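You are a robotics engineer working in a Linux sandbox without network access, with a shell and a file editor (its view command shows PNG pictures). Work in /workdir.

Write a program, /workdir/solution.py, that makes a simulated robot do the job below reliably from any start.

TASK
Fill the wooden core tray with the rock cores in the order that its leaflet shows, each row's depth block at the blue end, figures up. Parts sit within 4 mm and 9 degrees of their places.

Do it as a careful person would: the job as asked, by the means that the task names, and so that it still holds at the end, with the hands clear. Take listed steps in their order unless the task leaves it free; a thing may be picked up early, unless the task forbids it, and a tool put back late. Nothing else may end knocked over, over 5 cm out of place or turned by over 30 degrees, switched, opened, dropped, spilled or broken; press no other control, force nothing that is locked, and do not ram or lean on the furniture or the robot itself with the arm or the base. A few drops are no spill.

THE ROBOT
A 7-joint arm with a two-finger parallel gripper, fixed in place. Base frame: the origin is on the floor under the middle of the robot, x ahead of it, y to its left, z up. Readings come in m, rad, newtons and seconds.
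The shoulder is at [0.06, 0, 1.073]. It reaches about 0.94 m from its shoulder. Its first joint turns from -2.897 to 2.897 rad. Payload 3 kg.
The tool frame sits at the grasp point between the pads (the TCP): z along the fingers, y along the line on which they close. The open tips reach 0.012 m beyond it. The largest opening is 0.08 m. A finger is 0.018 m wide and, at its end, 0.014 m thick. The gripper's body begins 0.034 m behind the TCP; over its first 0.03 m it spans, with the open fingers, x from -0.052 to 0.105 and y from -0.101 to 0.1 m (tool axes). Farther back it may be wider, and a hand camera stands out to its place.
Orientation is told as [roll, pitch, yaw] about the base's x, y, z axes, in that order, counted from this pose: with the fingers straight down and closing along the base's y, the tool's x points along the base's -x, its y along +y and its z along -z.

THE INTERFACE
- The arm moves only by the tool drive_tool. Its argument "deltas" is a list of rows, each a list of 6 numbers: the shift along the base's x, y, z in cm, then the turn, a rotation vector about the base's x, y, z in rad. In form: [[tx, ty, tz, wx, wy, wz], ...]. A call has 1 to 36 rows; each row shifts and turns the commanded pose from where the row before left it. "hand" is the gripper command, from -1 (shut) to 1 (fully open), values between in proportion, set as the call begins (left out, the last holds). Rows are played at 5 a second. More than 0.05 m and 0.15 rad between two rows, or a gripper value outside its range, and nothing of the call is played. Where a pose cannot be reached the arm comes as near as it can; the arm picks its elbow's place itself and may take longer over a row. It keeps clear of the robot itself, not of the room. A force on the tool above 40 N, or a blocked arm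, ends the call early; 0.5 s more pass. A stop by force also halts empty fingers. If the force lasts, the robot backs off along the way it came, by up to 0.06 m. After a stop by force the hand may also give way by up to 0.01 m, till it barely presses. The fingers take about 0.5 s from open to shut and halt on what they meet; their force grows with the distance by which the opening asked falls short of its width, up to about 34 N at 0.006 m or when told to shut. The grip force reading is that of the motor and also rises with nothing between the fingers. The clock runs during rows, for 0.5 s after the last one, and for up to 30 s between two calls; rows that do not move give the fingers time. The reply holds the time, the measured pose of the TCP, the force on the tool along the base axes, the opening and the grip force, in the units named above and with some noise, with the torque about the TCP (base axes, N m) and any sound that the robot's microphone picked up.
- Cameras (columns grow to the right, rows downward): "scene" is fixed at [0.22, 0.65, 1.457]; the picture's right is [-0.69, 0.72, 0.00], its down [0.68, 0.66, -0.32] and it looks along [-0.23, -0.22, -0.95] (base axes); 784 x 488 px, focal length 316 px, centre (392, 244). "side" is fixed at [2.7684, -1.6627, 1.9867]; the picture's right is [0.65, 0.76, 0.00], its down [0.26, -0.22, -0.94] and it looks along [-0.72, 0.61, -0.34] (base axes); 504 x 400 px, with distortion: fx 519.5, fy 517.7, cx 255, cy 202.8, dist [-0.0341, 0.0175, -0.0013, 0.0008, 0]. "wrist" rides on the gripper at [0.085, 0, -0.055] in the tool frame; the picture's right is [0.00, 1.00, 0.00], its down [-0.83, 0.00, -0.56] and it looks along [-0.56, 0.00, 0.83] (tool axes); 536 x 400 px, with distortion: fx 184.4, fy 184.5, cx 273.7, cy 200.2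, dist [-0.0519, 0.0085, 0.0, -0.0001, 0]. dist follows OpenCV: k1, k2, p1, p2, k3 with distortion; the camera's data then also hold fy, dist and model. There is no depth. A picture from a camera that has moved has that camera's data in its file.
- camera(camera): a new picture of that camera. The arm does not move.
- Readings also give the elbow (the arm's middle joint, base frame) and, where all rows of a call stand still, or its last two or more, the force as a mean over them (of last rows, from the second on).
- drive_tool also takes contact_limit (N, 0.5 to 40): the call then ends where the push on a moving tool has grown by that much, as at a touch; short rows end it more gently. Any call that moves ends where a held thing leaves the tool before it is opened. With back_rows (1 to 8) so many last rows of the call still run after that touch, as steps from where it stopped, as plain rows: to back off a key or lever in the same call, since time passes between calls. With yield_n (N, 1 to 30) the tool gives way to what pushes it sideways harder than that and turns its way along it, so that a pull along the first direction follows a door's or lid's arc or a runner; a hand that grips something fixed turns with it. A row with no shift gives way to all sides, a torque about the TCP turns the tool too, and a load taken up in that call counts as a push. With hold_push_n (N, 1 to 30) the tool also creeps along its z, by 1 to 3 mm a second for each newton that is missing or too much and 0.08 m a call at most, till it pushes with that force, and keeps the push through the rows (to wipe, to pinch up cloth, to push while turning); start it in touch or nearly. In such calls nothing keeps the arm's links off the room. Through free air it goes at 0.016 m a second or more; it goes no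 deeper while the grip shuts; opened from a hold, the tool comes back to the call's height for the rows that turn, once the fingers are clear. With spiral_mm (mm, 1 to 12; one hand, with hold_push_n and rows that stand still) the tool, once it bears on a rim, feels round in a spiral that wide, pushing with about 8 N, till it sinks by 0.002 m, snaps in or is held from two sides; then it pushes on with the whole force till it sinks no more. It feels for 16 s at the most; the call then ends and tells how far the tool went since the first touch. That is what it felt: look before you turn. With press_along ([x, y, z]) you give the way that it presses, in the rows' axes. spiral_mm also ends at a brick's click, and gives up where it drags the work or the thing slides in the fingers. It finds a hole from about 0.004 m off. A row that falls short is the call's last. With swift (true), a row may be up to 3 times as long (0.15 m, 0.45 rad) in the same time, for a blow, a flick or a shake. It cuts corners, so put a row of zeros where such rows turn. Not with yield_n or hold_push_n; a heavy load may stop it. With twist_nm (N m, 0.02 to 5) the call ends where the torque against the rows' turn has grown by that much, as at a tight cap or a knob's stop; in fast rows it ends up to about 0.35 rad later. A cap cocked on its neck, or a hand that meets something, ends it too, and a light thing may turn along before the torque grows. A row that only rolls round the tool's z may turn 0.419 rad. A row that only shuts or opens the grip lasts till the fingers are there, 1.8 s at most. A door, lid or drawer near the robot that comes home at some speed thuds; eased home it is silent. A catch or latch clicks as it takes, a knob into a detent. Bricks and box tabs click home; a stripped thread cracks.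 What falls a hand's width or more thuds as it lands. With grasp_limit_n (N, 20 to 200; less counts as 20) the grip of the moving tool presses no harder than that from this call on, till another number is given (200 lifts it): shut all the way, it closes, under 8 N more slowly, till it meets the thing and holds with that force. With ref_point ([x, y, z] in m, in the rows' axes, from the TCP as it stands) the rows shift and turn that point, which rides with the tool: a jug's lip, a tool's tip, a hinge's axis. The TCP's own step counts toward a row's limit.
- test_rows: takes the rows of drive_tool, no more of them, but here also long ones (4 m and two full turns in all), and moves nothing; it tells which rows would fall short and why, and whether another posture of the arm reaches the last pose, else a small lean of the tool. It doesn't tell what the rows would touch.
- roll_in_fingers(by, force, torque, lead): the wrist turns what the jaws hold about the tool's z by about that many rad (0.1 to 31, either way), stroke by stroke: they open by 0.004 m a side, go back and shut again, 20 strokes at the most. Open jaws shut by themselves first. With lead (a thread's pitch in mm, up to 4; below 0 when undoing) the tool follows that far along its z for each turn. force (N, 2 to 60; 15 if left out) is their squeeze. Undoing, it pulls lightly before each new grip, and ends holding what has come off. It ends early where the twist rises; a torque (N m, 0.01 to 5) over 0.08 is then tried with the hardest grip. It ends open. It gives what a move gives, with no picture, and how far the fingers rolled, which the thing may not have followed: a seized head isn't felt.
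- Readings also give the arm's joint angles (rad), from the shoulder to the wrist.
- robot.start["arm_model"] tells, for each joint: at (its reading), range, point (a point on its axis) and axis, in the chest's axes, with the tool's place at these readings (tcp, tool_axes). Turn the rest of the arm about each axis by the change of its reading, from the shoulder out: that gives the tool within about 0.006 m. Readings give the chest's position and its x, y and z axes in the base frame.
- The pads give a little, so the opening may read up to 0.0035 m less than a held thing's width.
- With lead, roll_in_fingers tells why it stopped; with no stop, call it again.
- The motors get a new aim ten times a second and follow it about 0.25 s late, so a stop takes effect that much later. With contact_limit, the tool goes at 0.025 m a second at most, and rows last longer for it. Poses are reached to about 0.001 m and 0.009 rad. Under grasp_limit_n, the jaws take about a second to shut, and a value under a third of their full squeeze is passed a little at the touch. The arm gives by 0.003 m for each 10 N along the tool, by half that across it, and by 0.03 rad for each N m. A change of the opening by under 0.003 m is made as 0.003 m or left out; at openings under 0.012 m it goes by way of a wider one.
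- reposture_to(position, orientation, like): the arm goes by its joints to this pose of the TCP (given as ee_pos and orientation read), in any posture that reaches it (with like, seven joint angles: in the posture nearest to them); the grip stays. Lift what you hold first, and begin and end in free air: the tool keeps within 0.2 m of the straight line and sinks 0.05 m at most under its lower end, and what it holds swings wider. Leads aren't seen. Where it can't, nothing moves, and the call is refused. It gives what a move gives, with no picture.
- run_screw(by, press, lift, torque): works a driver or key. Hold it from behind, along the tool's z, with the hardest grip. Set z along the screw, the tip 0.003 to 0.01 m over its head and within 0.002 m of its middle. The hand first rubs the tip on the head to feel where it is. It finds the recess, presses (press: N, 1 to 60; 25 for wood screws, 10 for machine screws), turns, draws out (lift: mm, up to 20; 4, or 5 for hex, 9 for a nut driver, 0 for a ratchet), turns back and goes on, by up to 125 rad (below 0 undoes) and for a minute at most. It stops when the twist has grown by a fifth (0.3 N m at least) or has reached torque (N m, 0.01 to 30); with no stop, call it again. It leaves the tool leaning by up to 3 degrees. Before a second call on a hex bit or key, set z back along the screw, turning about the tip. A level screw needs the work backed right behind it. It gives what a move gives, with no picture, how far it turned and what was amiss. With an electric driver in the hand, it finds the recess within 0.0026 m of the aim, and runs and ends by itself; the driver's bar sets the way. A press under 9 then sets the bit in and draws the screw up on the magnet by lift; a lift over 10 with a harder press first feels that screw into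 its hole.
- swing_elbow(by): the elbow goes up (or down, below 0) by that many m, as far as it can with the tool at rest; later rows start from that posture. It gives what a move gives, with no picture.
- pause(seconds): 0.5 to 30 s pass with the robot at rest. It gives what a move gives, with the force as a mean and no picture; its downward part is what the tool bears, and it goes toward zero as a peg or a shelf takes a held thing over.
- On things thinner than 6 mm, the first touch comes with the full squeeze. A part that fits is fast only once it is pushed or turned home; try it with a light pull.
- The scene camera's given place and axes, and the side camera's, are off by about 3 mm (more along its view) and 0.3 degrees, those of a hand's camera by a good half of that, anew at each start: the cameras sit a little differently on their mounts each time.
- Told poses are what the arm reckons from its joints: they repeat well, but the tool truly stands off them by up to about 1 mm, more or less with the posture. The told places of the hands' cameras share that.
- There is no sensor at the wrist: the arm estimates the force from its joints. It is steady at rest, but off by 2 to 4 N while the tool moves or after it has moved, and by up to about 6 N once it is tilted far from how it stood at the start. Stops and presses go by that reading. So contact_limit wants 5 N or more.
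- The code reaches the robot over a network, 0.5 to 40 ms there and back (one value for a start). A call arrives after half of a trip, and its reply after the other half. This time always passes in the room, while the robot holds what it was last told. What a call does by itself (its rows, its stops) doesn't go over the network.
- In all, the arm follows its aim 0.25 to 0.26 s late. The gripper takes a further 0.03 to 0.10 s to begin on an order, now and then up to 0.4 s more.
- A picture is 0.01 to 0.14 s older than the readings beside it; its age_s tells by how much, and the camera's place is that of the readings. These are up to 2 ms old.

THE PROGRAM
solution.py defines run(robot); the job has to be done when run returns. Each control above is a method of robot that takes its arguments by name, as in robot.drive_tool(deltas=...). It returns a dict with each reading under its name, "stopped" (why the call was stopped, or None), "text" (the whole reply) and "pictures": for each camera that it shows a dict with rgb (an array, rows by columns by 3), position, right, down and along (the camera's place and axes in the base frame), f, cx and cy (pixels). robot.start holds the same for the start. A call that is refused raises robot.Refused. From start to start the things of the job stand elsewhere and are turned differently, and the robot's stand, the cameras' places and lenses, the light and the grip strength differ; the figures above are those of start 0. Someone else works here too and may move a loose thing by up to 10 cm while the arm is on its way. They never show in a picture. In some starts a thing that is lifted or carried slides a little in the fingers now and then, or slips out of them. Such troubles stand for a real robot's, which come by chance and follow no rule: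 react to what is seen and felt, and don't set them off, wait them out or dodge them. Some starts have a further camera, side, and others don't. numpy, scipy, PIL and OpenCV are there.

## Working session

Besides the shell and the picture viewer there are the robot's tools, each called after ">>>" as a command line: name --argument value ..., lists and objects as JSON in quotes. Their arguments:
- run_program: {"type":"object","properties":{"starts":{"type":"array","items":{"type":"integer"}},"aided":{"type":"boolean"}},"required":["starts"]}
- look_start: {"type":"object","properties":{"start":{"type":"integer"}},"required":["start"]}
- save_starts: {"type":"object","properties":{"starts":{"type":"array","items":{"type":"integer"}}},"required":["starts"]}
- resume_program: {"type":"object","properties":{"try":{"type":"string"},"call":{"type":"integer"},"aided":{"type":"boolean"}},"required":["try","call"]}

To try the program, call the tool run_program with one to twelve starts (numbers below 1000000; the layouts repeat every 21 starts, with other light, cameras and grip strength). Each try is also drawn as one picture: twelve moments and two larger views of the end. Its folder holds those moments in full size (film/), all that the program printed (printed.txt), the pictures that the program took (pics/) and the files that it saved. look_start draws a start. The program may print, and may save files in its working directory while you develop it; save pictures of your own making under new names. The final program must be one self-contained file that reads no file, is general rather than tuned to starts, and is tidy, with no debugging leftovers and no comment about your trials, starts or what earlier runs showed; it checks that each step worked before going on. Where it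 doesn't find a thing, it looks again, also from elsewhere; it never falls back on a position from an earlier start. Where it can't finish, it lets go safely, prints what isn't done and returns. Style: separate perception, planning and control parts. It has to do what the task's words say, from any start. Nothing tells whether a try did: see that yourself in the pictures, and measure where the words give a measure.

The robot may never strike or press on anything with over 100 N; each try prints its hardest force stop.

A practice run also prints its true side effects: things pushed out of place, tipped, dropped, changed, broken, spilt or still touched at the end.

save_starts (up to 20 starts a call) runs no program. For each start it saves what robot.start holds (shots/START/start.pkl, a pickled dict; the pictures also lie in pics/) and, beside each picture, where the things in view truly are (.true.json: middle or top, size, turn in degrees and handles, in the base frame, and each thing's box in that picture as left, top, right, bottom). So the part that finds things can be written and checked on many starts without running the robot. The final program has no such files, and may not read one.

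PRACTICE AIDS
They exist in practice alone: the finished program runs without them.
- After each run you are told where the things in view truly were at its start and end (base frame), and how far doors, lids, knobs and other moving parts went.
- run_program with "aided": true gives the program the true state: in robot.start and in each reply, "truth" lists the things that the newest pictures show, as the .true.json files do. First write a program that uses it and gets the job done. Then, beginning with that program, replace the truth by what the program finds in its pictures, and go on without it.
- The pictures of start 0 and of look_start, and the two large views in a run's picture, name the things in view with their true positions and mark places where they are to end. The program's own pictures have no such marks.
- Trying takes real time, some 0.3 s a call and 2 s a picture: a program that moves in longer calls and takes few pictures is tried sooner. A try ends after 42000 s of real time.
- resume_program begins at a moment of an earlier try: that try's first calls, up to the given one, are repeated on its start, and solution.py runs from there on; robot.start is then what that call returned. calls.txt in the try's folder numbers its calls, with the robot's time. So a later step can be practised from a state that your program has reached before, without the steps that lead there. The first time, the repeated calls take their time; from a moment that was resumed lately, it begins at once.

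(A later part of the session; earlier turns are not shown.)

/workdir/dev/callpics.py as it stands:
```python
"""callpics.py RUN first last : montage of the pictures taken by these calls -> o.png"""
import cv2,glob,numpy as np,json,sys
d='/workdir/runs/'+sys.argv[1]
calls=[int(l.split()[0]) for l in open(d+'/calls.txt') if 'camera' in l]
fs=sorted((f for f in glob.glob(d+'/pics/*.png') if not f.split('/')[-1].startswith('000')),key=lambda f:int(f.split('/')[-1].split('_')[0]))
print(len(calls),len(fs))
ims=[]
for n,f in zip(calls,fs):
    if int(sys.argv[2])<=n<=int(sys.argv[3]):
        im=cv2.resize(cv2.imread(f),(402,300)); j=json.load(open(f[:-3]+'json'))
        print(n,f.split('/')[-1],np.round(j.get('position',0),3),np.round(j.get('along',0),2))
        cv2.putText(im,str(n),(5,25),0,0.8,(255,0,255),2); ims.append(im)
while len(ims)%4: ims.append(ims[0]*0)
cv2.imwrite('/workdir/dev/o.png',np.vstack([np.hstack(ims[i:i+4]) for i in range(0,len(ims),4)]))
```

```bash
cd /workdir/dev && cp final_030.py ../solution.py && cat src/g_scene.py
```

```text
# ======================================================================================
# Perception: what is known of the table
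# ======================================================================================

SURE = 0.5  # evidence from which a part counts as found
BOARD_TOP, RIB_TOP = 0.008, 0.013  # of the boards on which cores may lie, over the table


class Ground:
    """A map of where the table top is bare and where boards lie on it."""

    CELL, CELLS = 0.01, 241

    def __init__(self):
        steps = (np.arange(self.CELLS) - self.CELLS // 2) * self.CELL
        self.grid = lattice(steps, steps, [TABLE_Z]).reshape(self.CELLS, self.CELLS, 3)
        self.votes = np.zeros((self.CELLS, self.CELLS), np.float32)
        self.bare = self.votes > 0

    def update(self, view, bodies):
        near = norm(self.grid - view.pose.p) < min(0.45, 2 * (view.pose.p[2] - TABLE_Z))
        pixels = view.project(self.grid[near])
        seen = view.shows(pixels) & (nearest_depth(bodies, view.pose.p, self.grid[near] - view.pose.p) > 1)
        near[near] = seen
        vote = view.likeness("white", pixels[seen]) - view.likeness("wood", pixels[seen])
        self.votes[near] += 0.4 * np.abs(vote) * (np.sign(vote) - self.votes[near])
        self.bare = self.votes + 0.5 * cv2.GaussianBlur(self.votes, (0, 0), 1.5) > 0.02

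    def is_bare(self, points):
        cells = np.clip(np.round(points[..., :2] / self.CELL).astype(int) + self.CELLS // 2, 0, self.CELLS - 1)
        return self.bare[cells[..., 0], cells[..., 1]]

    def height(self, points):
        return TABLE_Z + RIB_TOP * ~self.is_bare(points)


class Scene:
    """The tray, the leaflet and the parts, as last seen."""

    def __init__(self):
        self.tray = Body(TrayShape())
        self.parts = planned_parts()
        self.ground = Ground()
        self.table = self.leaflet = self.palette = None
        self.span = np.array([-TRAY_HALF, TRAY_HALF])  # in the table's axes, of all that has stood on it

    def bodies(self, *without):
        return [body for body in (self.tray, self.leaflet, *self.parts)
                if body is not None and body.pose is not None and body not in without]

    def missing(self):
        return [part for part in self.parts if part.pose is None]

    def lose(self, part):
        part.last_seen, part.pose = part.pose.p, None

    # ---- the tray ----

    def in_tray(self):
        return [part for part in self.parts
                if part.pose is not None and np.all(np.abs(self.tray.pose.inner(part.pose.p)[:2]) < TRAY_HALF)]

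    def move_tray(self, pose):
        for part in self.in_tray():
            part.pose = pose @ self.tray.pose.inverse() @ part.pose
        self.tray.pose = pose

    def tray_has_moved(self, view):
        others, twin = self.bodies(self.tray), self.tray.at(self.tray.pose)
        if len(Outline(view, twin, others).points) < 80:
            return False
        fit = fit_edges(twin, [view], np.array([0.001, 0.001, 0, 0, 0, 0.007]), others, (6, 4, 3, 3))
        step = self.tray.pose.step_to(twin.pose)
        return fit < 0.6 or max(abs(step[0]), abs(step[1]), 0.12 * abs(step[5])) > 0.0017

    def search_tray(self, views, shift):
        """Finds the tray anew, up to `shift` from where it was, and moves its contents along."""
        count = 1500
        p = self.tray.pose.p + RANDOM.uniform(-shift, shift, (count, 3)) * np.linspace(0, 1, count)[:, None] ** 0.4
        R = turn(RANDOM.normal(0, 1.5 * shift, (count, 1)) * Z) @ self.tray.pose.R
        p[:, 2], R[0] = TABLE_Z, self.tray.pose.R
        found = search_pose(self.tray.shape, "wood", views, p, R, (0.008, 0.008, 0), (0, 0, 0.04))
        found.p[2] = self.tray.pose.p[2]
        mix_ups = [sign * step for sign in (-1, 1) for step in (WALL * X, WALL * Y, ROW_PITCH * Y)]
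        twins = [self.tray.at(pose) for pose in [found, self.tray.pose] + [found @ Pose(step) for step in mix_ups]]
        spread, others = np.array([0.005, 0.005, 0, 0, 0, 0.03]), self.bodies(self.tray)
        fits = [fit_edges(twin, views, spread, others) + blue_end_fit(twin, views) for twin in twins]
        self.move_tray(twins[np.argmax(fits)].pose)

    def refit_tray(self, views):
        twin = self.tray.at(self.tray.pose)
        fit = fit_edges(twin, views, np.array([0.005, 0.005, 0.0003, 0, 0, 0.03]), self.bodies(self.tray))
        self.move_tray(twin.pose)
        return fit

    # ---- the parts ----

    def floor_under(self, part):
        """The height of the floor that a level part lies on; its own if it is near none."""
        x, y, bottom = self.tray.pose.inner(at_height(part.pose.p, part.bottom()))
        if abs(x) < TRAY_HALF[0] and abs(y) < TRAY_HALF[1]:
            off_row = abs(y - ROW_PITCH * round(y / ROW_PITCH))
            in_row = off_row + part.shape.extent(self.tray.pose.R[:, 1] @ part.pose.R) < ROW_PITCH / 2
            floors, within = ([FLOOR_TOP], 0.01) if in_row else ([DIVIDER_TOP], 0.004)
        else:
            around = part.points() + 0.012 * unit(part.points() - part.pose.p)
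            bare = self.ground.is_bare(around).mean()
            floors, within = [0] * int(bare > 0.2) + [BOARD_TOP] * int(bare < 0.8), 0.008 if bare > 0.8 else 0.003
        floor = min(floors, key=lambda height: abs(height - bottom))
        return self.tray.pose.p[2] + (floor if abs(floor - bottom) < within else bottom)

    def confirm(self, part, views):
        """Refits a part near where it was; False, and the part counts as lost, if it is not there."""
        others, twin, seated = self.bodies(part), part.at(part.pose), self.is_seated(part)
        if seated:
            twin.pose = Pose(at_height(part.pose.p, self.tray.pose.outer(part.place)[2]),
                             turn(Z * bearing(part.pose.R[:, 0])))
        guesses = [(twin.pose @ Pose(0.004 * k * X), not seated) for k in (-3, -2, -1, 1, 2, 3)]
        support = settle(twin, views, others, self.floor_under, not seated)
        trials = [(support, twin)]
        if support < (0.55 if seated else 0.7):
            guesses.append((guess_pose(part, part.pose.p, views), True))
        for pose, may_lean in guesses if support < 0.88 else ():
            twin = part.at(pose)
            support = settle(twin, views, others, self.floor_under, may_lean)
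            trials.append((support * self._fits_among(twin, others) - 0.08, twin))
        support, twin = max(trials, key=lambda trial: trial[0])
        if support < SURE - 0.1:
            self.lose(part)
            return False
        step = part.pose.step_to(twin.pose)
        if seated and norm(step[:3]) < 0.0035 and norm(step[3:] * (5, 5, 1)) < 0.1:
            twin.pose = part.pose.nudged(step * len(views) / (len(views) + 1.5))
        self._accept(part, twin.pose, support)
        return True

    def recheck(self, views):
        """Refits every part that the views show well."""
        for part in self.parts:
            if part.pose is not None:
                good = [view for view in views_of(part.pose.p, views) if self.shows(view, part)]
                if good:
                    self.confirm(part, good)

    def review(self, views):
        """Refits the known parts and searches the views for the missing ones."""
        self.recheck(views)
        for spare_spots in (2, 3, 9) if views else ():
            self._find_missing(views, spare_spots)
        for view in views:
            self.ground.update(view, self.bodies())

    def shows(self, view, part, steepness=0.6):
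        points, sight = part.points(), part.pose.p - view.pose.p
        free = nearest_depth(self.bodies(part, self.tray), view.pose.p, points - view.pose.p) > 0.97
        return (norm(sight) < 0.36 and unit(sight)[2] < -steepness and free.mean() > 0.6
                and view.shows(view.project(points)).mean() > 0.85)

    def _find_missing(self, views, spare_spots):
        trials, known = [], self.bodies()
        for material in {part.material: None for part in self.missing()}:
            alike = [part for part in self.missing() if part.material == material]
            for spot in likely_spots(material, views, self.bodies(self.tray), 2 * len(alike) + spare_spots):
                best = views_of(spot, views)
                for part in alike:
                    twin = part.at(guess_pose(part, spot, best))
                    trials.append((settle(twin, best, known, self.floor_under) - 0.1 * (len(best) < 2), part, twin))
        trials.sort(key=lambda trial: trial[0])
        for support, part, twin in reversed(trials):
            if support > SURE and part.pose is None and self._fits_among(twin, self.bodies()):
                self._accept(part, twin.pose, support)
        for support, part, twin in trials:
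            if support > SURE - 0.15 and part.pose is None and self._fits_among(twin, self.bodies()):
                part.last_seen = twin.pose.p

    @staticmethod
    def _fits_among(part, bodies):
        """Whether the part rests on something, and not within another body."""
        points = part.bulk()
        nearest = min(body.distance(points).min() for body in bodies)
        return nearest > -0.006 and -0.006 < part.bottom() - TABLE_Z < (0.06 if nearest < 0.005 else 0.022)

    def _accept(self, part, pose, support):
        part.pose = pose
        if support > 0.65:
            flat = self.table.inner(pose.p)[:2]
            self.span = np.array([np.minimum(self.span[0], flat), np.maximum(self.span[1], flat)])

    def refit_held(self, grasp, view, tool):
        """Measures how the part now sits between the fingers; False if the view does not bear it out.

        One view tells a slide along the fingers well, but a small turn or shift across them poorly."""
        closing, count = np.abs(grasp.grip.R[1]), 400
        expected = grasp.part.at(tool @ grasp.grip)
        trials = [(evidence(expected, [view], []), expected.pose)]
        for swing, doubt in ((0, 0.05), (0.12, 0.27)):
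            p = expected.pose.p + RANDOM.normal(size=(count, 3)) * (0.003, 0, 0.006) @ tool.R.T
            R = turn(RANDOM.normal(0, swing, (count, 1)) * tool.R[:, 1]) @ expected.pose.R
            found = expected.at(search_pose(expected.shape, expected.material, [view], p, R,
                                            (0.002, 0.0002, 0.002), (0, 0.4 * swing, 0), axes=tool.R))
            fit_edges(found, [view], np.r_[0.0003 + 0.003 * (1 - closing), swing * (0.03 + closing)])
            trials.append((evidence(found, [view], []) - doubt, found.pose))
        support, pose = max(trials, key=lambda trial: trial[0])
        grip = tool.inverse() @ pose
        shift, down = grip.p - grasp.grip.p, -grasp.tool.R[2]
        unexplained = shift[0] - np.clip(shift[0], *sorted((0, shift[2] * down[0] / down[2])))
        grip.p -= (0.75 * unexplained * (abs(unexplained) < 0.003), grip.p[1], 0)
        grasp.grip = grip
        return support > 0.25

    def orient_block(self, block, views):
        """Turns the block's frame so that z is its marked face; gives the faces still to be looked at."""
        faces, others = [Z, Y, -Y, -Z], self.bodies(block)
        marks = [lettering(block, face, views, others) for face in faces]
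        best = int(np.argmax([mark or 0 for mark in marks]))
        unseen = sorted((face for face, mark in zip(faces, marks) if mark is None),
                        key=lambda face: round(block.pose.R[2] @ face) - 0.5 * face[2])
        marked = (marks[best] or 0) > 0.06 or not unseen
        face = faces[best] if marked else unseen[0]
        pending = [] if marked else [block.pose.R @ other for other in unseen[1:]]
        if face is not Z:
            block.pose = block.pose @ Pose(R=frame(np.cross(face, X), face))
            settle(block, views, others, self.floor_under)
        return pending

    def _play(self, part, others):
        """How far the part can slide from its place before it has packed those others against a wall."""
        in_row = all(each.pose and norm(self.tray.pose.inner(each.pose.p) - each.place) < 0.012
                     for each in (part, *others))
        return (len(others) + 1) * part.gap if in_row else np.inf

    def misfit(self, part):
        """The part's offset from its place, in the tray's axes, and the angle by which it is askew."""
        pose = self.tray.pose.inverse() @ part.pose
        level = abs(pose.R[0, 0]) if part.is_core else min(abs(pose.R[0, 0]), pose.R[2, 2])
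        offset, index = pose.p - part.place, part.row.index(part)
        offset[0] = np.clip(offset[0], -self._play(part, part.row[:index]), self._play(part, part.row[index + 1:]))
        return offset, np.arccos(np.clip(level, -1, 1))

    def is_seated(self, part, within=0.012, askew_by=0.35):
        """Whether the part lies on the floor of its row, near its place."""
        if part.pose is None:
            return False
        offset, askew = self.misfit(part)
        return abs(offset[0]) < within and abs(offset[1]) < 0.008 and abs(offset[2]) < 0.004 and askew < askew_by

    def is_placed(self, part):
        return self.is_seated(part, 0.0024, 0.13)

    def undone(self):
        return [part for part in self.parts if not self.is_placed(part)]

    def neighbours(self, part, within):
        """The other parts that are so near to a part, the nearest first."""
        gaps = {other: other.distance(part.points()).min() for other in self.parts if other is not part and other.pose}
        return sorted((other for other in gaps if gaps[other] < within), key=gaps.get)

    def strays(self, part):
        """Other parts that lie about in the tray near the part's place."""
        place = self.tray.pose.outer(part.place)
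        return [other for other in self.in_tray()
                if other is not part and not self.is_seated(other) and other.distance(place) < part.length / 2 + 0.03]

    def room_for(self, part):
        """Lowest and highest x in its row at which the part clears the seated parts."""
        low, high = -np.inf, np.inf
        for other in self.parts:
            if other is not part and other.place[1] == part.place[1] and self.is_seated(other):
                x, apart = self.tray.pose.inner(other.pose.p)[0], (part.length + other.length) / 2
                low, high = (max(low, x + apart), high) if x < part.place[0] else (low, min(high, x - apart))
        return low, high
```

```bash
cd /workdir/dev; python3 callpics.py 031_start210 600 760 | awk 'NR%3==0' | cut -c1-70; grep -n -v -E "camera|drive_tool" ../runs/031_start210/calls.txt | tr '\n' ';' | cut -c1-1500; echo; python3 callpics.py 031_start209 270 354 | cut -c1-70; tail -90 ../runs/031_start209/calls.txt | awk '{printf "%s:%s%s ",$1,$2,substr($4,1,1)}'
```

```text
612 670_wrist.png [-0.058  0.224  0.945] [ 0.04  0.56 -0.83]
621 680_wrist.png [0.416 0.484 0.93 ] [ 0.28  0.08 -0.96]
629 689_wrist.png [-0.045  0.214  0.938] [-0.15  0.54 -0.83]
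648 714_wrist.png [-0.043  0.217  0.938] [-0.17  0.53 -0.83]
669 741_wrist.png [-0.042  0.219  0.938] [-0.18  0.53 -0.83]
685 762_wrist.png [-0.118  0.19   0.948] [-0.04  0.56 -0.83]
691 768_wrist.png [0.337 0.393 0.959] [ 0.37  0.43 -0.83]
697 774_wrist.png [0.649 0.086 0.998] [ 0.32 -0.46 -0.83]
703 780_wrist.png [0.132 0.554 1.   ] [ 0.3   0.02 -0.95]
710 787_wrist.png [0.288 0.752 1.001] [-0.12 -0.26 -0.96]
716 794_wrist.png [0.371 0.583 0.964] [-0.25 -0.51 -0.83]
722 800_wrist.png [0.871 0.132 0.985] [-0.51  0.25 -0.83]
731 809_wrist.png [-0.081  0.691  0.982] [-0.06 -0.29 -0.96]
737 815_wrist.png [0.398 0.56  0.952] [-0.47 -0.31 -0.83]
743 822_wrist.png [0.354 0.622 0.933] [-0.25  0.14 -0.96]
756 835_wrist.png [0.285 0.539 0.908] [-0.52  0.22 -0.83]
308:308 578.3 s reposture_to;451:451 885.2 s reposture_to;589:589 1212.9 s reposture_to;725:725 1485.9 s reposture_to;

104 104
271 306_wrist.png [0.079 0.516 0.872] [-0.33  0.45 -0.83]
277 313_wrist.png [0.476 0.273 0.883] [-0.4   0.4  -0.83]
284 320_wrist.png [0.416 0.332 0.923] [-0.25  0.15 -0.96]
286 322_wrist.png [0.334 0.807 0.917] [-0.24 -0.18 -0.95]
288 325_wrist.png [0.391 0.83  0.896] [-0.43 -0.1  -0.9 ]
294 331_wrist.png [0.504 0.244 0.897] [-0.29  0.29 -0.91]
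301 339_wrist.png [0.47  0.277 0.922] [-0.39  0.39 -0.83]
303 341_wrist.png [0.358 0.512 0.93 ] [-0.28  0.07 -0.96]
305 343_wrist.png [0.337 0.448 0.93 ] [-0.29  0.08 -0.95]
307 345_wrist.png [0.428 0.405 0.929] [-0.49  0.28 -0.83]
309 347_wrist.png [0.492 0.377 0.93 ] [-0.25  0.15 -0.96]
311 349_wrist.png [0.449 0.335 0.93 ] [-0.25  0.15 -0.96]
313 351_wrist.png [0.531 0.374 0.932] [-0.26  0.14 -0.95]
315 354_wrist.png [0.591 0.315 0.872] [-0.39  0.4  -0.83]
317 356_wrist.png [0.356 0.512 0.93 ] [-0.28  0.07 -0.96]
319 358_wrist.png [0.337 0.448 0.929] [-0.28  0.08 -0.96]
321 360_wrist.png [0.414 0.414 0.93 ] [-0.25  0.14 -0.96]
323 362_wrist.png [0.503 0.366 0.929] [-0.39  0.4  -0.83]
325 364_wrist.png [0.46  0.324 0.929] [-0.39  0.4  -0.83]
327 367_wrist.png [0.532 0.375 0.933] [-0.25  0.14 -0.96]
329 369_wrist.png [0.589 0.315 0.872] [-0.4   0.4  -0.83]
331 371_wrist.png [0.357 0.512 0.929] [-0.28  0.07 -0.96]
333 373_wrist.png [0.336 0.449 0.929] [-0.28  0.08 -0.96]
335 375_wrist.png [0.427 0.406 0.928] [-0.49  0.28 -0.83]
337 377_wrist.png [0.492 0.378 0.93 ] [-0.25  0.15 -0.96]
339 379_wrist.png [0.448 0.336 0.929] [-0.25  0.14 -0.96]
341 382_wrist.png [0.531 0.375 0.933] [-0.25  0.14 -0.96]
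343 384_wrist.png [0.591 0.315 0.873] [-0.39  0.4  -0.83]
345 386_wrist.png [0.357 0.512 0.93 ] [-0.28  0.07 -0.96]
347 388_wrist.png [0.336 0.448 0.929] [-0.29  0.08 -0.95]
349 390_wrist.png [0.428 0.407 0.928] [-0.49  0.28 -0.83]
351 392_wrist.png [0.492 0.378 0.93 ] [-0.25  0.15 -0.96]
353 394_wrist.png [0.449 0.336 0.929] [-0.26  0.15 -0.96]
265:476.9d 266:478.5d 267:478.5c 268:482.6d 269:482.6c 270:484.2d 271:484.2c 272:485.9d 273:489.1d 274:490.6d 275:492.7d 276:499.7d 277:499.7c 278:500.9d 279:503.4d 280:505.0d 281:506.3d 282:507.8d 283:509.4d 284:509.4c 285:513.1d 286:513.1c 287:515.1d 288:515.1c 289:518.1d 290:522.2d 291:523.7d 292:525.9d 293:533.4d 294:533.5c 295:534.7d 296:536.5d 297:538.6d 298:539.7d 299:541.2d 300:542.6d 301:542.6c 302:545.0d 303:545.0c 304:546.2d 305:546.2c 306:547.8d 307:547.9c 308:549.3d 309:549.3c 310:550.5d 311:550.5c 312:569.6d 313:569.6c 314:576.5d 315:576.5c 316:584.4d 317:584.4c 318:585.7d 319:585.7c 320:587.1d 321:587.1c 322:588.8d 323:588.8c 324:590.0d 325:590.1c 326:609.0d 327:609.0c 328:616.4d 329:616.4c 330:625.0d 331:625.0c 332:626.3d 333:626.3c 334:627.9d 335:627.9c 336:629.3d 337:629.4c 338:630.6d 339:630.6c 340:649.9d 341:649.9c 342:655.4d 343:655.4c 344:663.9d 345:663.9c 346:665.3d 347:665.4c 348:667.0d 349:667.0c 350:668.5d 351:668.5c 352:669.7d 353:669.7c 354:682.5d 
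```

View /workdir/runs/031_start210/film/09_1383s.png

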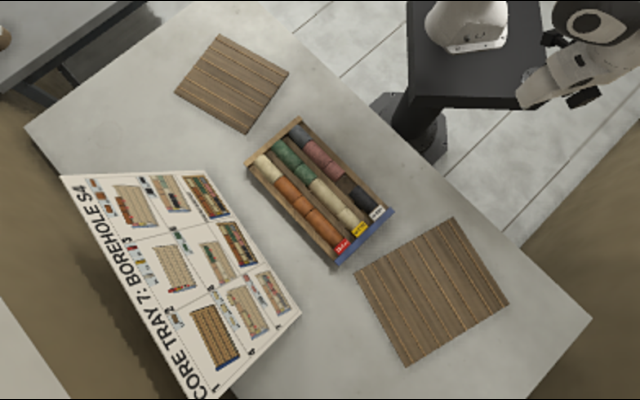

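```bash
cd /workdir/dev && python3 callpics.py 031_start210 737 812 | cut -c1-70; sed -n 730,815p ../runs/031_start210/calls.txt | awk '{printf "%s:%s%s ",$1,$2,substr($4,1,1)}'; cat src/f_parts.py; cat rec.py
```

```text
345 345
737 815_wrist.png [0.398 0.56  0.952] [-0.47 -0.31 -0.83]
739 817_wrist.png [0.251 0.513 0.948] [-0.  0. -1.]
741 820_wrist.png [0.281 0.663 0.954] [-0.24 -0.51 -0.83]
743 822_wrist.png [0.354 0.622 0.933] [-0.25  0.14 -0.96]
745 824_wrist.png [0.419 0.562 0.871] [-0.41  0.39 -0.83]
751 830_wrist.png [0.29  0.536 0.892] [-0.52  0.22 -0.83]
756 835_wrist.png [0.285 0.539 0.908] [-0.52  0.22 -0.83]
758 837_wrist.png [0.16  0.516 0.912] [-0.07  0.55 -0.83]
760 839_wrist.png [0.206 0.603 0.925] [-0.04  0.29 -0.96]
762 841_wrist.png [0.396 0.584 0.933] [-0.26  0.15 -0.96]
764 843_wrist.png [0.457 0.519 0.872] [-0.39  0.4  -0.83]
770 849_wrist.png [0.557 0.237 0.887] [-0.51  0.22 -0.83]
775 854_wrist.png [0.556 0.24  0.907] [-0.52  0.21 -0.83]
777 856_wrist.png [0.43  0.216 0.912] [-0.07  0.56 -0.83]
779 858_wrist.png [0.468 0.301 0.924] [-0.11  0.27 -0.96]
781 861_wrist.png [0.318 0.583 0.934] [-0.25  0.15 -0.96]
783 863_wrist.png [0.381 0.519 0.872] [-0.4   0.4  -0.83]
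789 869_wrist.png [0.416 0.559 0.89 ] [-0.4   0.4  -0.83]
796 876_wrist.png [0.356 0.622 0.924] [-0.25  0.14 -0.96]
798 878_wrist.png [0.21  0.57  0.918] [-0.29  0.04 -0.96]
800 880_wrist.png [0.292 0.536 0.872] [-0.52  0.21 -0.83]
806 886_wrist.png [0.455 0.598 0.89 ] [-0.4   0.39 -0.83]
730:1497.5d 731:1497.5c 732:1500.9d 733:1500.9c 734:1502.7d 735:1502.7c 736:1533.3d 737:1533.3c 738:1535.8d 739:1535.8c 740:1538.3d 741:1538.3c 742:1550.1d 743:1550.1c 744:1552.8d 745:1552.8c 746:1555.1d 747:1557.4d 748:1559.0d 749:1560.9d 750:1563.9d 751:1563.9c 752:1568.3d 753:1569.7d 754:1571.4d 755:1572.5d 756:1572.5c 757:1575.3d 758:1575.3c 759:1576.7d 760:1576.7c 761:1583.3d 762:1583.3c 763:1588.5d 764:1588.5c 765:1594.8d 766:1597.3d 767:1598.8d 768:1600.7d 769:1605.9d 770:1605.9c 771:1610.3d 772:1611.6d 773:1613.5d 774:1614.7d 775:1614.7c 776:1617.5d 777:1617.5c 778:1619.2d 779:1619.2c 780:1622.9d 781:1622.9c 782:1625.4d 783:1625.4c 784:1628.7d 785:1631.0d 786:1632.6d 787:1634.5d 788:1636.0d 789:1636.0c 790:1637.2d 791:1639.8d 792:1641.3d 793:1642.6d 794:1644.1d 795:1645.6d 796:1645.6c 797:1648.0d 798:1648.0c 799:1649.8d 800:1649.8c 801:1651.5d 802:1654.6d 803:1656.1d 804:1658.2d 805:1661.7d 806:1661.7c 807:1663.0d 808:1665.5d 809:1667.0d 810:1668.1d 811:1669.6d 812:1671.2d 813:1671.2c 814:1675.2d 815:1675.2c 

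# ======================================================================================
# Perception: cores and depth blocks
# ======================================================================================

RANDOM = np.random.default_rng(0)


class Palette:
    """Tells materials apart by their colour against that of the table top around the tray."""

    def __init__(self, tray, views):
        around = lattice(np.arange(-0.3, 0.3, 0.004), np.arange(-0.2, 0.2, 0.004), [0])
        around = tray.pose.outer(around[tray.shape.distance(around) > 0.02])
        places = [view.project(around) for view in views]
        rgb = np.vstack([sample(np.float32(view.rgb), at[view.shows(at)]) for view, at in zip(views, places)])
        rgb = rgb[rgb[:, 2] >= np.median(rgb[:, 2])] + 1
        self.tint = np.median(rgb / rgb[:, 1:2], 0)

    def label(self, view):
        """Gives the view, for each material, a picture of how likely each pixel shows it."""
        rgb = cv2.GaussianBlur(np.float32(view.rgb), (0, 0), 0.8) / self.tint
        light = rgb[..., 1]
        grey = (view.open > 0) & (np.ptp(rgb, axis=-1) < 0.08 * light) & (light > 0.8 * np.median(light))
        level = np.median(light[grey]) if grey.sum() > 500 else np.percentile(light, 90)
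        red, green, blue = np.log(rgb / max(level, 1) + 0.05).transpose(2, 0, 1)
        light = (red + green + blue) / 3
        colour = (light, red - green + 0.055 * light, green - blue + 0.09 * light)  # shade looks warmer
        odds = {}
        for material, (means, spreads) in COLOURS.items():
            square = sum(((value - mean) / spread) ** 2 for value, mean, spread in zip(colour, means, spreads))
            weight = (3 if material in ("white", "wood") else 1) / float(np.prod(spreads))
            odds[material] = weight * (1 + square / 8) ** -5.5
        total = sum(odds.values()) + 0.02
        for material in COLOURS:
            view.set_likeness(material, (odds[material] + 0.7 * odds.get(LOOK_ALIKES.get(material), 0)) / total)
        white = odds["white"] / total
        bright = cv2.morphologyEx(light, cv2.MORPH_TOPHAT, np.ones((35, 35)))
        bright = cv2.morphologyEx(bright * white, cv2.MORPH_CLOSE, np.ones((7, 7)))
        figures = cv2.morphologyEx(light, cv2.MORPH_BLACKHAT, np.ones((5, 5)))
        figures = cv2.blur(figures * cv2.erode(cv2.blur(white, (7, 7)), np.ones((5, 5))), (7, 7))
        view.set_likeness("white block", np.clip((bright - 0.06) / 0.12, 0, 1) * np.clip(0.5 + figures / 0.08, 0, 1))
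        return view


def resemblance(shape, material, view, p, R, blur):
    """For poses p, R: how well edges and colour in a view fit the shape, and the view's weight."""
    eye = np.einsum("nji,nj->ni", R, view.pose.p - p)
    points, runs, faces = shape.edges(eye, 0.007 + shape.half.max() / 20)
    world = p[:, None] + points @ R.transpose(0, 2, 1)
    pixels, middle = view.project(world), view.project(p)[:, None]
    along = view.project(world + 1e-3 * runs @ R.transpose(0, 2, 1)) - pixels
    outward = unit(along)[..., ::-1] * (1, -1)
    outward *= np.sign(dot(outward, pixels - middle))[..., None]
    lengths = norm(along) * (faces > 0)
    seen = lengths * view.shows(pixels)

    def mean(values, weights):
        return dot(values, weights) / (weights.sum(1) + 1e-9)

    slant = sample(view.slant(blur), pixels)
    edge = slant[..., 0] * (outward[..., 0] ** 2 - outward[..., 1] ** 2) + slant[..., 1] * 2 * outward.prod(-1)
    step = outward * (1.5 + 0.001 * view.focal[0] / norm(eye))[:, None, None]
    rings = np.array([(pixels + middle) / 2, pixels - step, pixels + step])
    deep, inside, outside = view.likeness(material, rings)
    colour = mean(0.4 * deep + 0.6 * inside - 0.5 * outside, seen * (faces == 1))
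    share = seen.sum(1) / (lengths.sum(1) + 1e-9)
    return share * (mean(edge, seen) + colour), share


def search_pose(shape, material, views, p, R, shift, swing, blurs=(2.5,) * 5 + (1.0,) * 6, axes=np.eye(3)):
    """Breeds the poses p, R towards the one at which the views best show the shape."""
    count = 160
    for scale, blur in zip(np.geomspace(1, 0.08, len(blurs)), blurs):
        p[:, 2] = np.maximum(p[:, 2], TABLE_Z + shape.extent(R[:, 2]))
        fits, shares = np.hstack([np.sum([resemblance(shape, material, view, p[k], R[k], blur) for view in views], 0)
                                  for k in np.array_split(np.arange(len(p)), len(p) // count)])
        scores = fits / (shares + 0.3)
        best = np.argsort(-scores)[:max(4, int(30 * scale))]
        found = Pose(p[best[0]], R[best[0]])
        parents = np.resize(best, count)
        noise = RANDOM.normal(size=(count, 6)) * scale * (np.arange(count) >= len(best))[:, None]
        p, R = p[parents] + noise[:, :3] * shift @ axes.T, turn(noise[:, 3:] * swing @ axes.T) @ R[parents]
    return found


def likely_spots(material, views, known, count):
    """Places on the table where the views agree on a patch of the material that no known body explains."""
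    cell = 0.005
    eyes = np.array([view.pose.p for view in views])
    xs, ys = [np.arange(eyes[:, k].min() - 0.35, eyes[:, k].max() + 0.35, cell) for k in (0, 1)]
    sought, height = ("white block", 0.036) if material == "white" else (material, 0.026)
    grid = lattice(xs, ys, [TABLE_Z + height]).reshape(len(xs), len(ys), 3)
    votes, weights = np.zeros((2, len(xs), len(ys)))
    for view in views:
        near = norm(grid - view.pose.p) < 0.5
        sights = grid[near] - view.pose.p
        pixels = view.project(grid[near])
        weight = view.shows(pixels) * (0.3 * sights[:, 2] / dot(sights, sights)) ** 2
        hint = view.likeness(sought, pixels) * (weight > 0)
        weight[hint > 0.1] *= np.isinf(nearest_depth(known, view.pose.p, sights[hint > 0.1]))
        votes[near] += weight * hint
        weights[near] += weight
    share = (votes / (weights + 0.15)) ** 2
    patch = ndimage.gaussian_filter(share, 1.5) - ndimage.gaussian_filter(share, 7)
    peaks = (patch == ndimage.maximum_filter(patch, 9)) & (patch > 0.04)
    return grid[peaks][np.argsort(-patch[peaks])[:count]]


def views_of(point, views, count=4):
    """The views that show a point best: from near, from above and clear of the hand."""
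    around = point + lattice([-0.02, 0, 0.02], [-0.02, 0, 0.02], [0])
    worth = np.array([view.shows(view.project(around)).mean() ** 2 * (view.pose.p - point)[2]
                      / norm(view.pose.p - point) ** 2.5 for view in views])
    return [views[k] for k in np.argsort(-worth)[:count] if worth[k] > 0.25 * worth.max()]


def guess_pose(part, spot, views):
    """The pose near a spot, lying or standing, at which the part best fits the views."""
    count = 600
    rests = [0 * X] * 4 + [Y * np.pi / 2] + ([] if part.is_core else [Y * np.pi / 2])
    R = turn(RANDOM.uniform(0, np.pi, (count, 1)) * Z) @ turn(np.resize(rests, (count, 3)))
    p = spot + RANDOM.normal(size=(count, 3)) * (0.012, 0.012, 0)
    p[:, 2] = TABLE_Z + part.shape.extent(R[:, 2]) + np.abs(RANDOM.normal(0, 0.010, count))
    return search_pose(part.shape, part.material, views, p, R, (0.005, 0.005, 0.003), (0.08, 0.08, 0.25))


def evidence(part, views, others):
    """From 0 to 1, how well the views bear out the part's outline and colour at its pose."""
    outlines = [Outline(view, part, others).match(3) for view in views]
    inside, outside = [], []
    for view, outline in zip(views, outlines):
        middle = view.project(part.pose.p)
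        inside.extend(view.likeness(part.material, middle + 0.7 * (outline.pixels - middle)))
        beyond = outline.pixels + 4 * unit(outline.pixels - middle)
        bare = np.isinf(nearest_depth([part, *others], view.pose.p, view.rays(beyond)))
        outside.extend(view.likeness(part.material, beyond) ** 2 * (3 - 2 * outline.hits()) * bare)
    colour = (np.sum(inside) - np.sum(outside) * (part.material != "white")) / max(len(inside), 20)
    support = agreement(outlines) * np.sqrt(max(colour, 0))
    if part.material != "white":
        return support
    top = part.pose.p + Z * part.shape.extent(part.pose.R[2])
    figures = np.mean([view.likeness("white block", view.project(top)) for view in views])
    return support ** np.interp(figures, (0.6, 0.9), (1.8, 1.1))  # the table is white, too, but has no figures


def settle(part, views, others, floor_under, may_lean=True):
    """Fits the part's pose to the views and gives the evidence for it.

    A part that is nearly level is set level, on the floor that `floor_under` names for it."""
    axis = part.pose.R[:, 0]
    if part.is_core and abs(axis[2]) < 0.9:
        side = unit(np.cross(Z, axis))
        part.pose = Pose(part.pose.p, frame(side, np.cross(axis, side)))
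    swing = ((0.1 if may_lean and len(views) > 1 else 0.01) + 0.1 * np.abs(part.pose.R[2])) * (not part.is_core, 1, 1)
    fit_edges(part, views, np.r_[0.003 - 0.0025 * (not may_lean) * np.abs(part.pose.R[2]), swing], others)
    support, up = evidence(part, views, others), part.pose.R[2]
    level = np.round(up)
    if norm(up - level) * part.shape.half.max() > 0.002 or support < 0.2:
        return support
    part.pose = Pose(part.pose.p, part.pose.R @ turn_onto(level, up))
    sight = np.mean([unit(part.pose.p - view.pose.p) for view in views], 0)
    part.pose = part.pose.shifted(sight / sight[2] * (floor_under(part) - part.bottom()))
    fit_edges(part, views, np.r_[0.002 * (1 - np.abs(level)), 0.05 * np.abs(level)], others, (3, 2, 2))
    return max(support, evidence(part, views, others))


def lettering(block, face, views, others):
    """How strongly a face of a block is marked; None where no view shows that face well."""
    half = block.shape.half
    across = [np.eye(3)[k] * half[k] for k in range(3) if not face[k]]
    points = block.pose.outer(face * half + lattice(np.linspace(-0.7, 0.7, 13), np.linspace(-0.8, 0.8, 29)) @ across)
    marks = []
    for view in views:
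        sights, pixels = points - view.pose.p, view.project(points)
        free = view.shows(pixels) & (nearest_depth(others, view.pose.p, sights) > 1)
        if free.mean() > 0.7 and unit(sights.mean(0)) @ block.pose.R @ face < -0.4 and norm(sights[0]) < 0.33:
            light = sample(view.light, pixels).reshape(13, 29)
            detail = ndimage.gaussian_filter(light, 0.8) - ndimage.gaussian_filter(light, 4)
            marks.append(np.percentile(np.abs(detail).ravel()[free], 70))
    return max(marks, default=None)


def find_leaflet(tray, views, known=None):
    """The leaflet, which leans on its stand behind the tray."""
    count, shape = 1500, Box(LEAFLET_HALF)
    guesses = [known] if known else []
    while len(guesses) < 2:
        R = tray.pose.R @ turn(RANDOM.uniform(-0.45, 0.45, (count, 1)) * Z) @ turn(X * LEAFLET_SLOPE)
        p = tray.pose.outer(RANDOM.uniform((-0.25, 0.19, 0), (0.25, 0.38, 0), (count, 3)))
        p[:, 2] += shape.extent(R[:, 2]) + 0.003
        pose = search_pose(shape, "white", views, p, R, (0.015, 0.015, 0), (0, 0, 0.06), (5.0,) * 7 + (2.0,) * 7)
        guesses.append(Body(shape, pose))
    return max(guesses, key=lambda leaflet: fit_edges(leaflet, views, np.array([0.005] * 3 + [0.02] * 3), [tray]))


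# ---- development only: recording ----
import pickle as _pickle, traceback as _tb, time as _time
_run = run
class _Rec:
    def __init__(s, robot):
        s._r = robot; s.start = robot.start; s.Refused = robot.Refused; s.log = []; s._keep('start', {}, robot.start)
    def _keep(s, name, kw, r):
        d = dict(r); d['pictures'] = {c: {k: (cv2.imencode('.png', np.asarray(v))[1] if k == 'rgb' else v) for k, v in p.items()} for c, p in r.get('pictures', {}).items() if c != 'side'}
        s.log.append((name, kw, d))
    def __getattr__(s, name):
        def call(**kw):
            if len(s.log) > 1100: raise RuntimeError('dev cap')
            r = getattr(s._r, name)(**kw); s._keep(name, kw, r); return r
        return call
_REC = None
_LINES = []
def _dbg(*a):
    _LINES.append('[%d] ' % (len(_REC.log) - 1) + ' '.join(str(np.round(x, 4).tolist()) if isinstance(x, (np.ndarray, float, np.floating)) else str(x) for x in a))
def run(robot):
    global _REC
    _REC = _Rec(robot); del _LINES[:]; t0 = _time.process_time()
    try:
        _run(_REC)
    finally:
        if _JOB and _JOB[-1].scene.tray.pose: _dbg('FINAL', ' '.join('%s %s' % (_short(p), p.pose and _mm(_JOB[-1].scene.misfit(p)[0])[:2].tolist()) for p in _JOB[-1].scene.parts)); _snap(None, _JOB[-1].arm)
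        _dbg('cpu', _time.process_time() - t0)
        _pickle.dump(_REC.log, open('log.pkl', 'wb')); open('dbg.txt', 'w').write('\n'.join(_LINES) + '\n')

_TRUE = {}
def _tname(p):
    if not p.is_core: return p.name
    ls = sorted(c[1] for r in PLAN for c in r[1:] if c[0] == p.material)
    k = int(np.argmin(np.abs(np.array(ls) - p.length)))
    return {1: [''], 2: ['short ', 'long '], 3: ['short ', 'medium ', 'long ']}[len(ls)][k] + p.material + ' core'
def _err(p, pose=None):
    pose = pose or p.pose
    if pose is None: return 'none'
    for n, kw, d in _REC.log[::-1][:6]:
        for t in d.get('truth', []):
            if t['name'] == _tname(p): return 'err %s' % np.round((pose.p - t['centre']) @ pose.R * 1000, 1).tolist()
    return ''
def _hook(owner, name, after):
    f = owner[name] if isinstance(owner, dict) else getattr(owner, name)
    def g(*a, **k):
        r = f(*a, **k)
        try: after(r, *a, **k)
        except Exception: _dbg(_tb.format_exc())
        return r
    if isinstance(owner, dict): owner[name] = g
    else: setattr(owner, name, g)
_EV = []
def _short(p): return p.material[:4] + ('%.0f' % (p.length * 1000) if p.is_core else '')
def _mm(v): return np.round(np.array(v) * 1000, 1)
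_hook(globals(), 'evidence', lambda r, *a: _EV.append(round(float(r), 2)))
_hook(globals(), 'lettering', lambda r, b, f, *a: r is not None and _dbg('     lettering', np.round(b.pose.R @ f, 1), round(float(r), 3)))
_hook(globals(), 'calibrate_mount', lambda r, t, v: _dbg('calib', r[1], _mm(r[0].p), t.pose.p, np.degrees(bearing(t.pose.R[:, 0]))))
_hook(globals(), 'find_leaflet', lambda r, *a: _dbg('leaflet', r and r.pose.p))
def _conf(r, s, p, v):
    _dbg('     confirm', _short(p), r, len(v), _EV[-2:], _err(p)); del _EV[:]
_hook(Scene, 'confirm', _conf)
_hook(Scene, 'review', lambda r, s, v: (_dbg('review', len(v), 'missing', [_short(p) for p in s.missing()]), _EV.clear()))
_hook(Scene, 'refit_tray', lambda r, s, v: _dbg('refit_tray', r, s.tray.pose.p, np.degrees(bearing(s.tray.pose.R[:, 0]))))
_hook(Scene, 'tray_has_moved', lambda r, s, *a: r and _dbg('TRAY MOVED'))
_rh = Scene.refit_held
def _refit(s, g, v, t):
    a = t @ g.grip; del _EV[:]; r = _rh(s, g, v, t); b = t @ g.grip
    _dbg('  held', r, _EV[-3:], _mm(a.step_to(b))[[0, 2, 4]], _err(g.part, b)); del _EV[:]; _note('held', part=_short(g.part), exp=(a.p, a.R), found=(b.p, b.R)); return r
Scene.refit_held = _refit
_hook(Arm, 'wipe_to', lambda r, a, p: _dbg('DRAGGED', _mm(a.tool.p - p.p)))
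_hook(Job, 'close_on', lambda r, j, g: _dbg('PICKED', _short(g.part), 'tilt %.0f' % np.degrees(np.arccos(min(1, -g.tool.R[2, 2]))), 'w', _mm([g.width, g.opening, j.arm.gap]), 'grip', _mm(g.grip.p), 'twist %.1f' % j.arm.reach.twist(g.tool.p, g.tool.R), 'direct', g.suits_tray()))
_hook(Job, 'put_in', lambda r, j: r or _dbg('PUT_IN FAILED'))
_hook(Planner, 'set_down', lambda r, pl, g, t: _dbg('ASIDE', _short(g.part), r and pl.scene.table.inner(r.p)))
_hook(Arm, 'unwind', lambda r, a: _dbg('UNWOUND', a.joints))
_hook(Job, 'slide', lambda r, j: _dbg('SLID'))
_hook(Job, 'check_seat', lambda r, j, p: _dbg('SEAT', _short(p), _mm(j.scene.misfit(p)[0]), '%.1f deg' % np.degrees(j.scene.misfit(p)[1])))
_hook(Setback, '__init__', lambda r, s, *a, **k: _dbg('SETBACK', *a))
_hook(Arm, '_play', lambda r, a, poses, **k: r or _dbg('  short', a.stopped, _mm(a.tool.p - poses[-1].p)))
_JOB = []
_hook(Job, '__init__', lambda r, j, *a: _JOB.append(j))
def _note(key, **k): _REC.log[-1][2].setdefault('notes', {})[key] = k
def _snap(r, arm):
    j = _JOB[-1]; f = lambda b: None if b is None or b.pose is None else (b.pose.p, b.pose.R)
    _note('state', mount=(arm.mount.p, arm.mount.R), tray=f(j.scene.tray), leaflet=f(j.scene.leaflet), parts=[f(p) for p in j.scene.parts], tint=j.scene.palette and j.scene.palette.tint)
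_hook(Arm, 'look', _snap)
```

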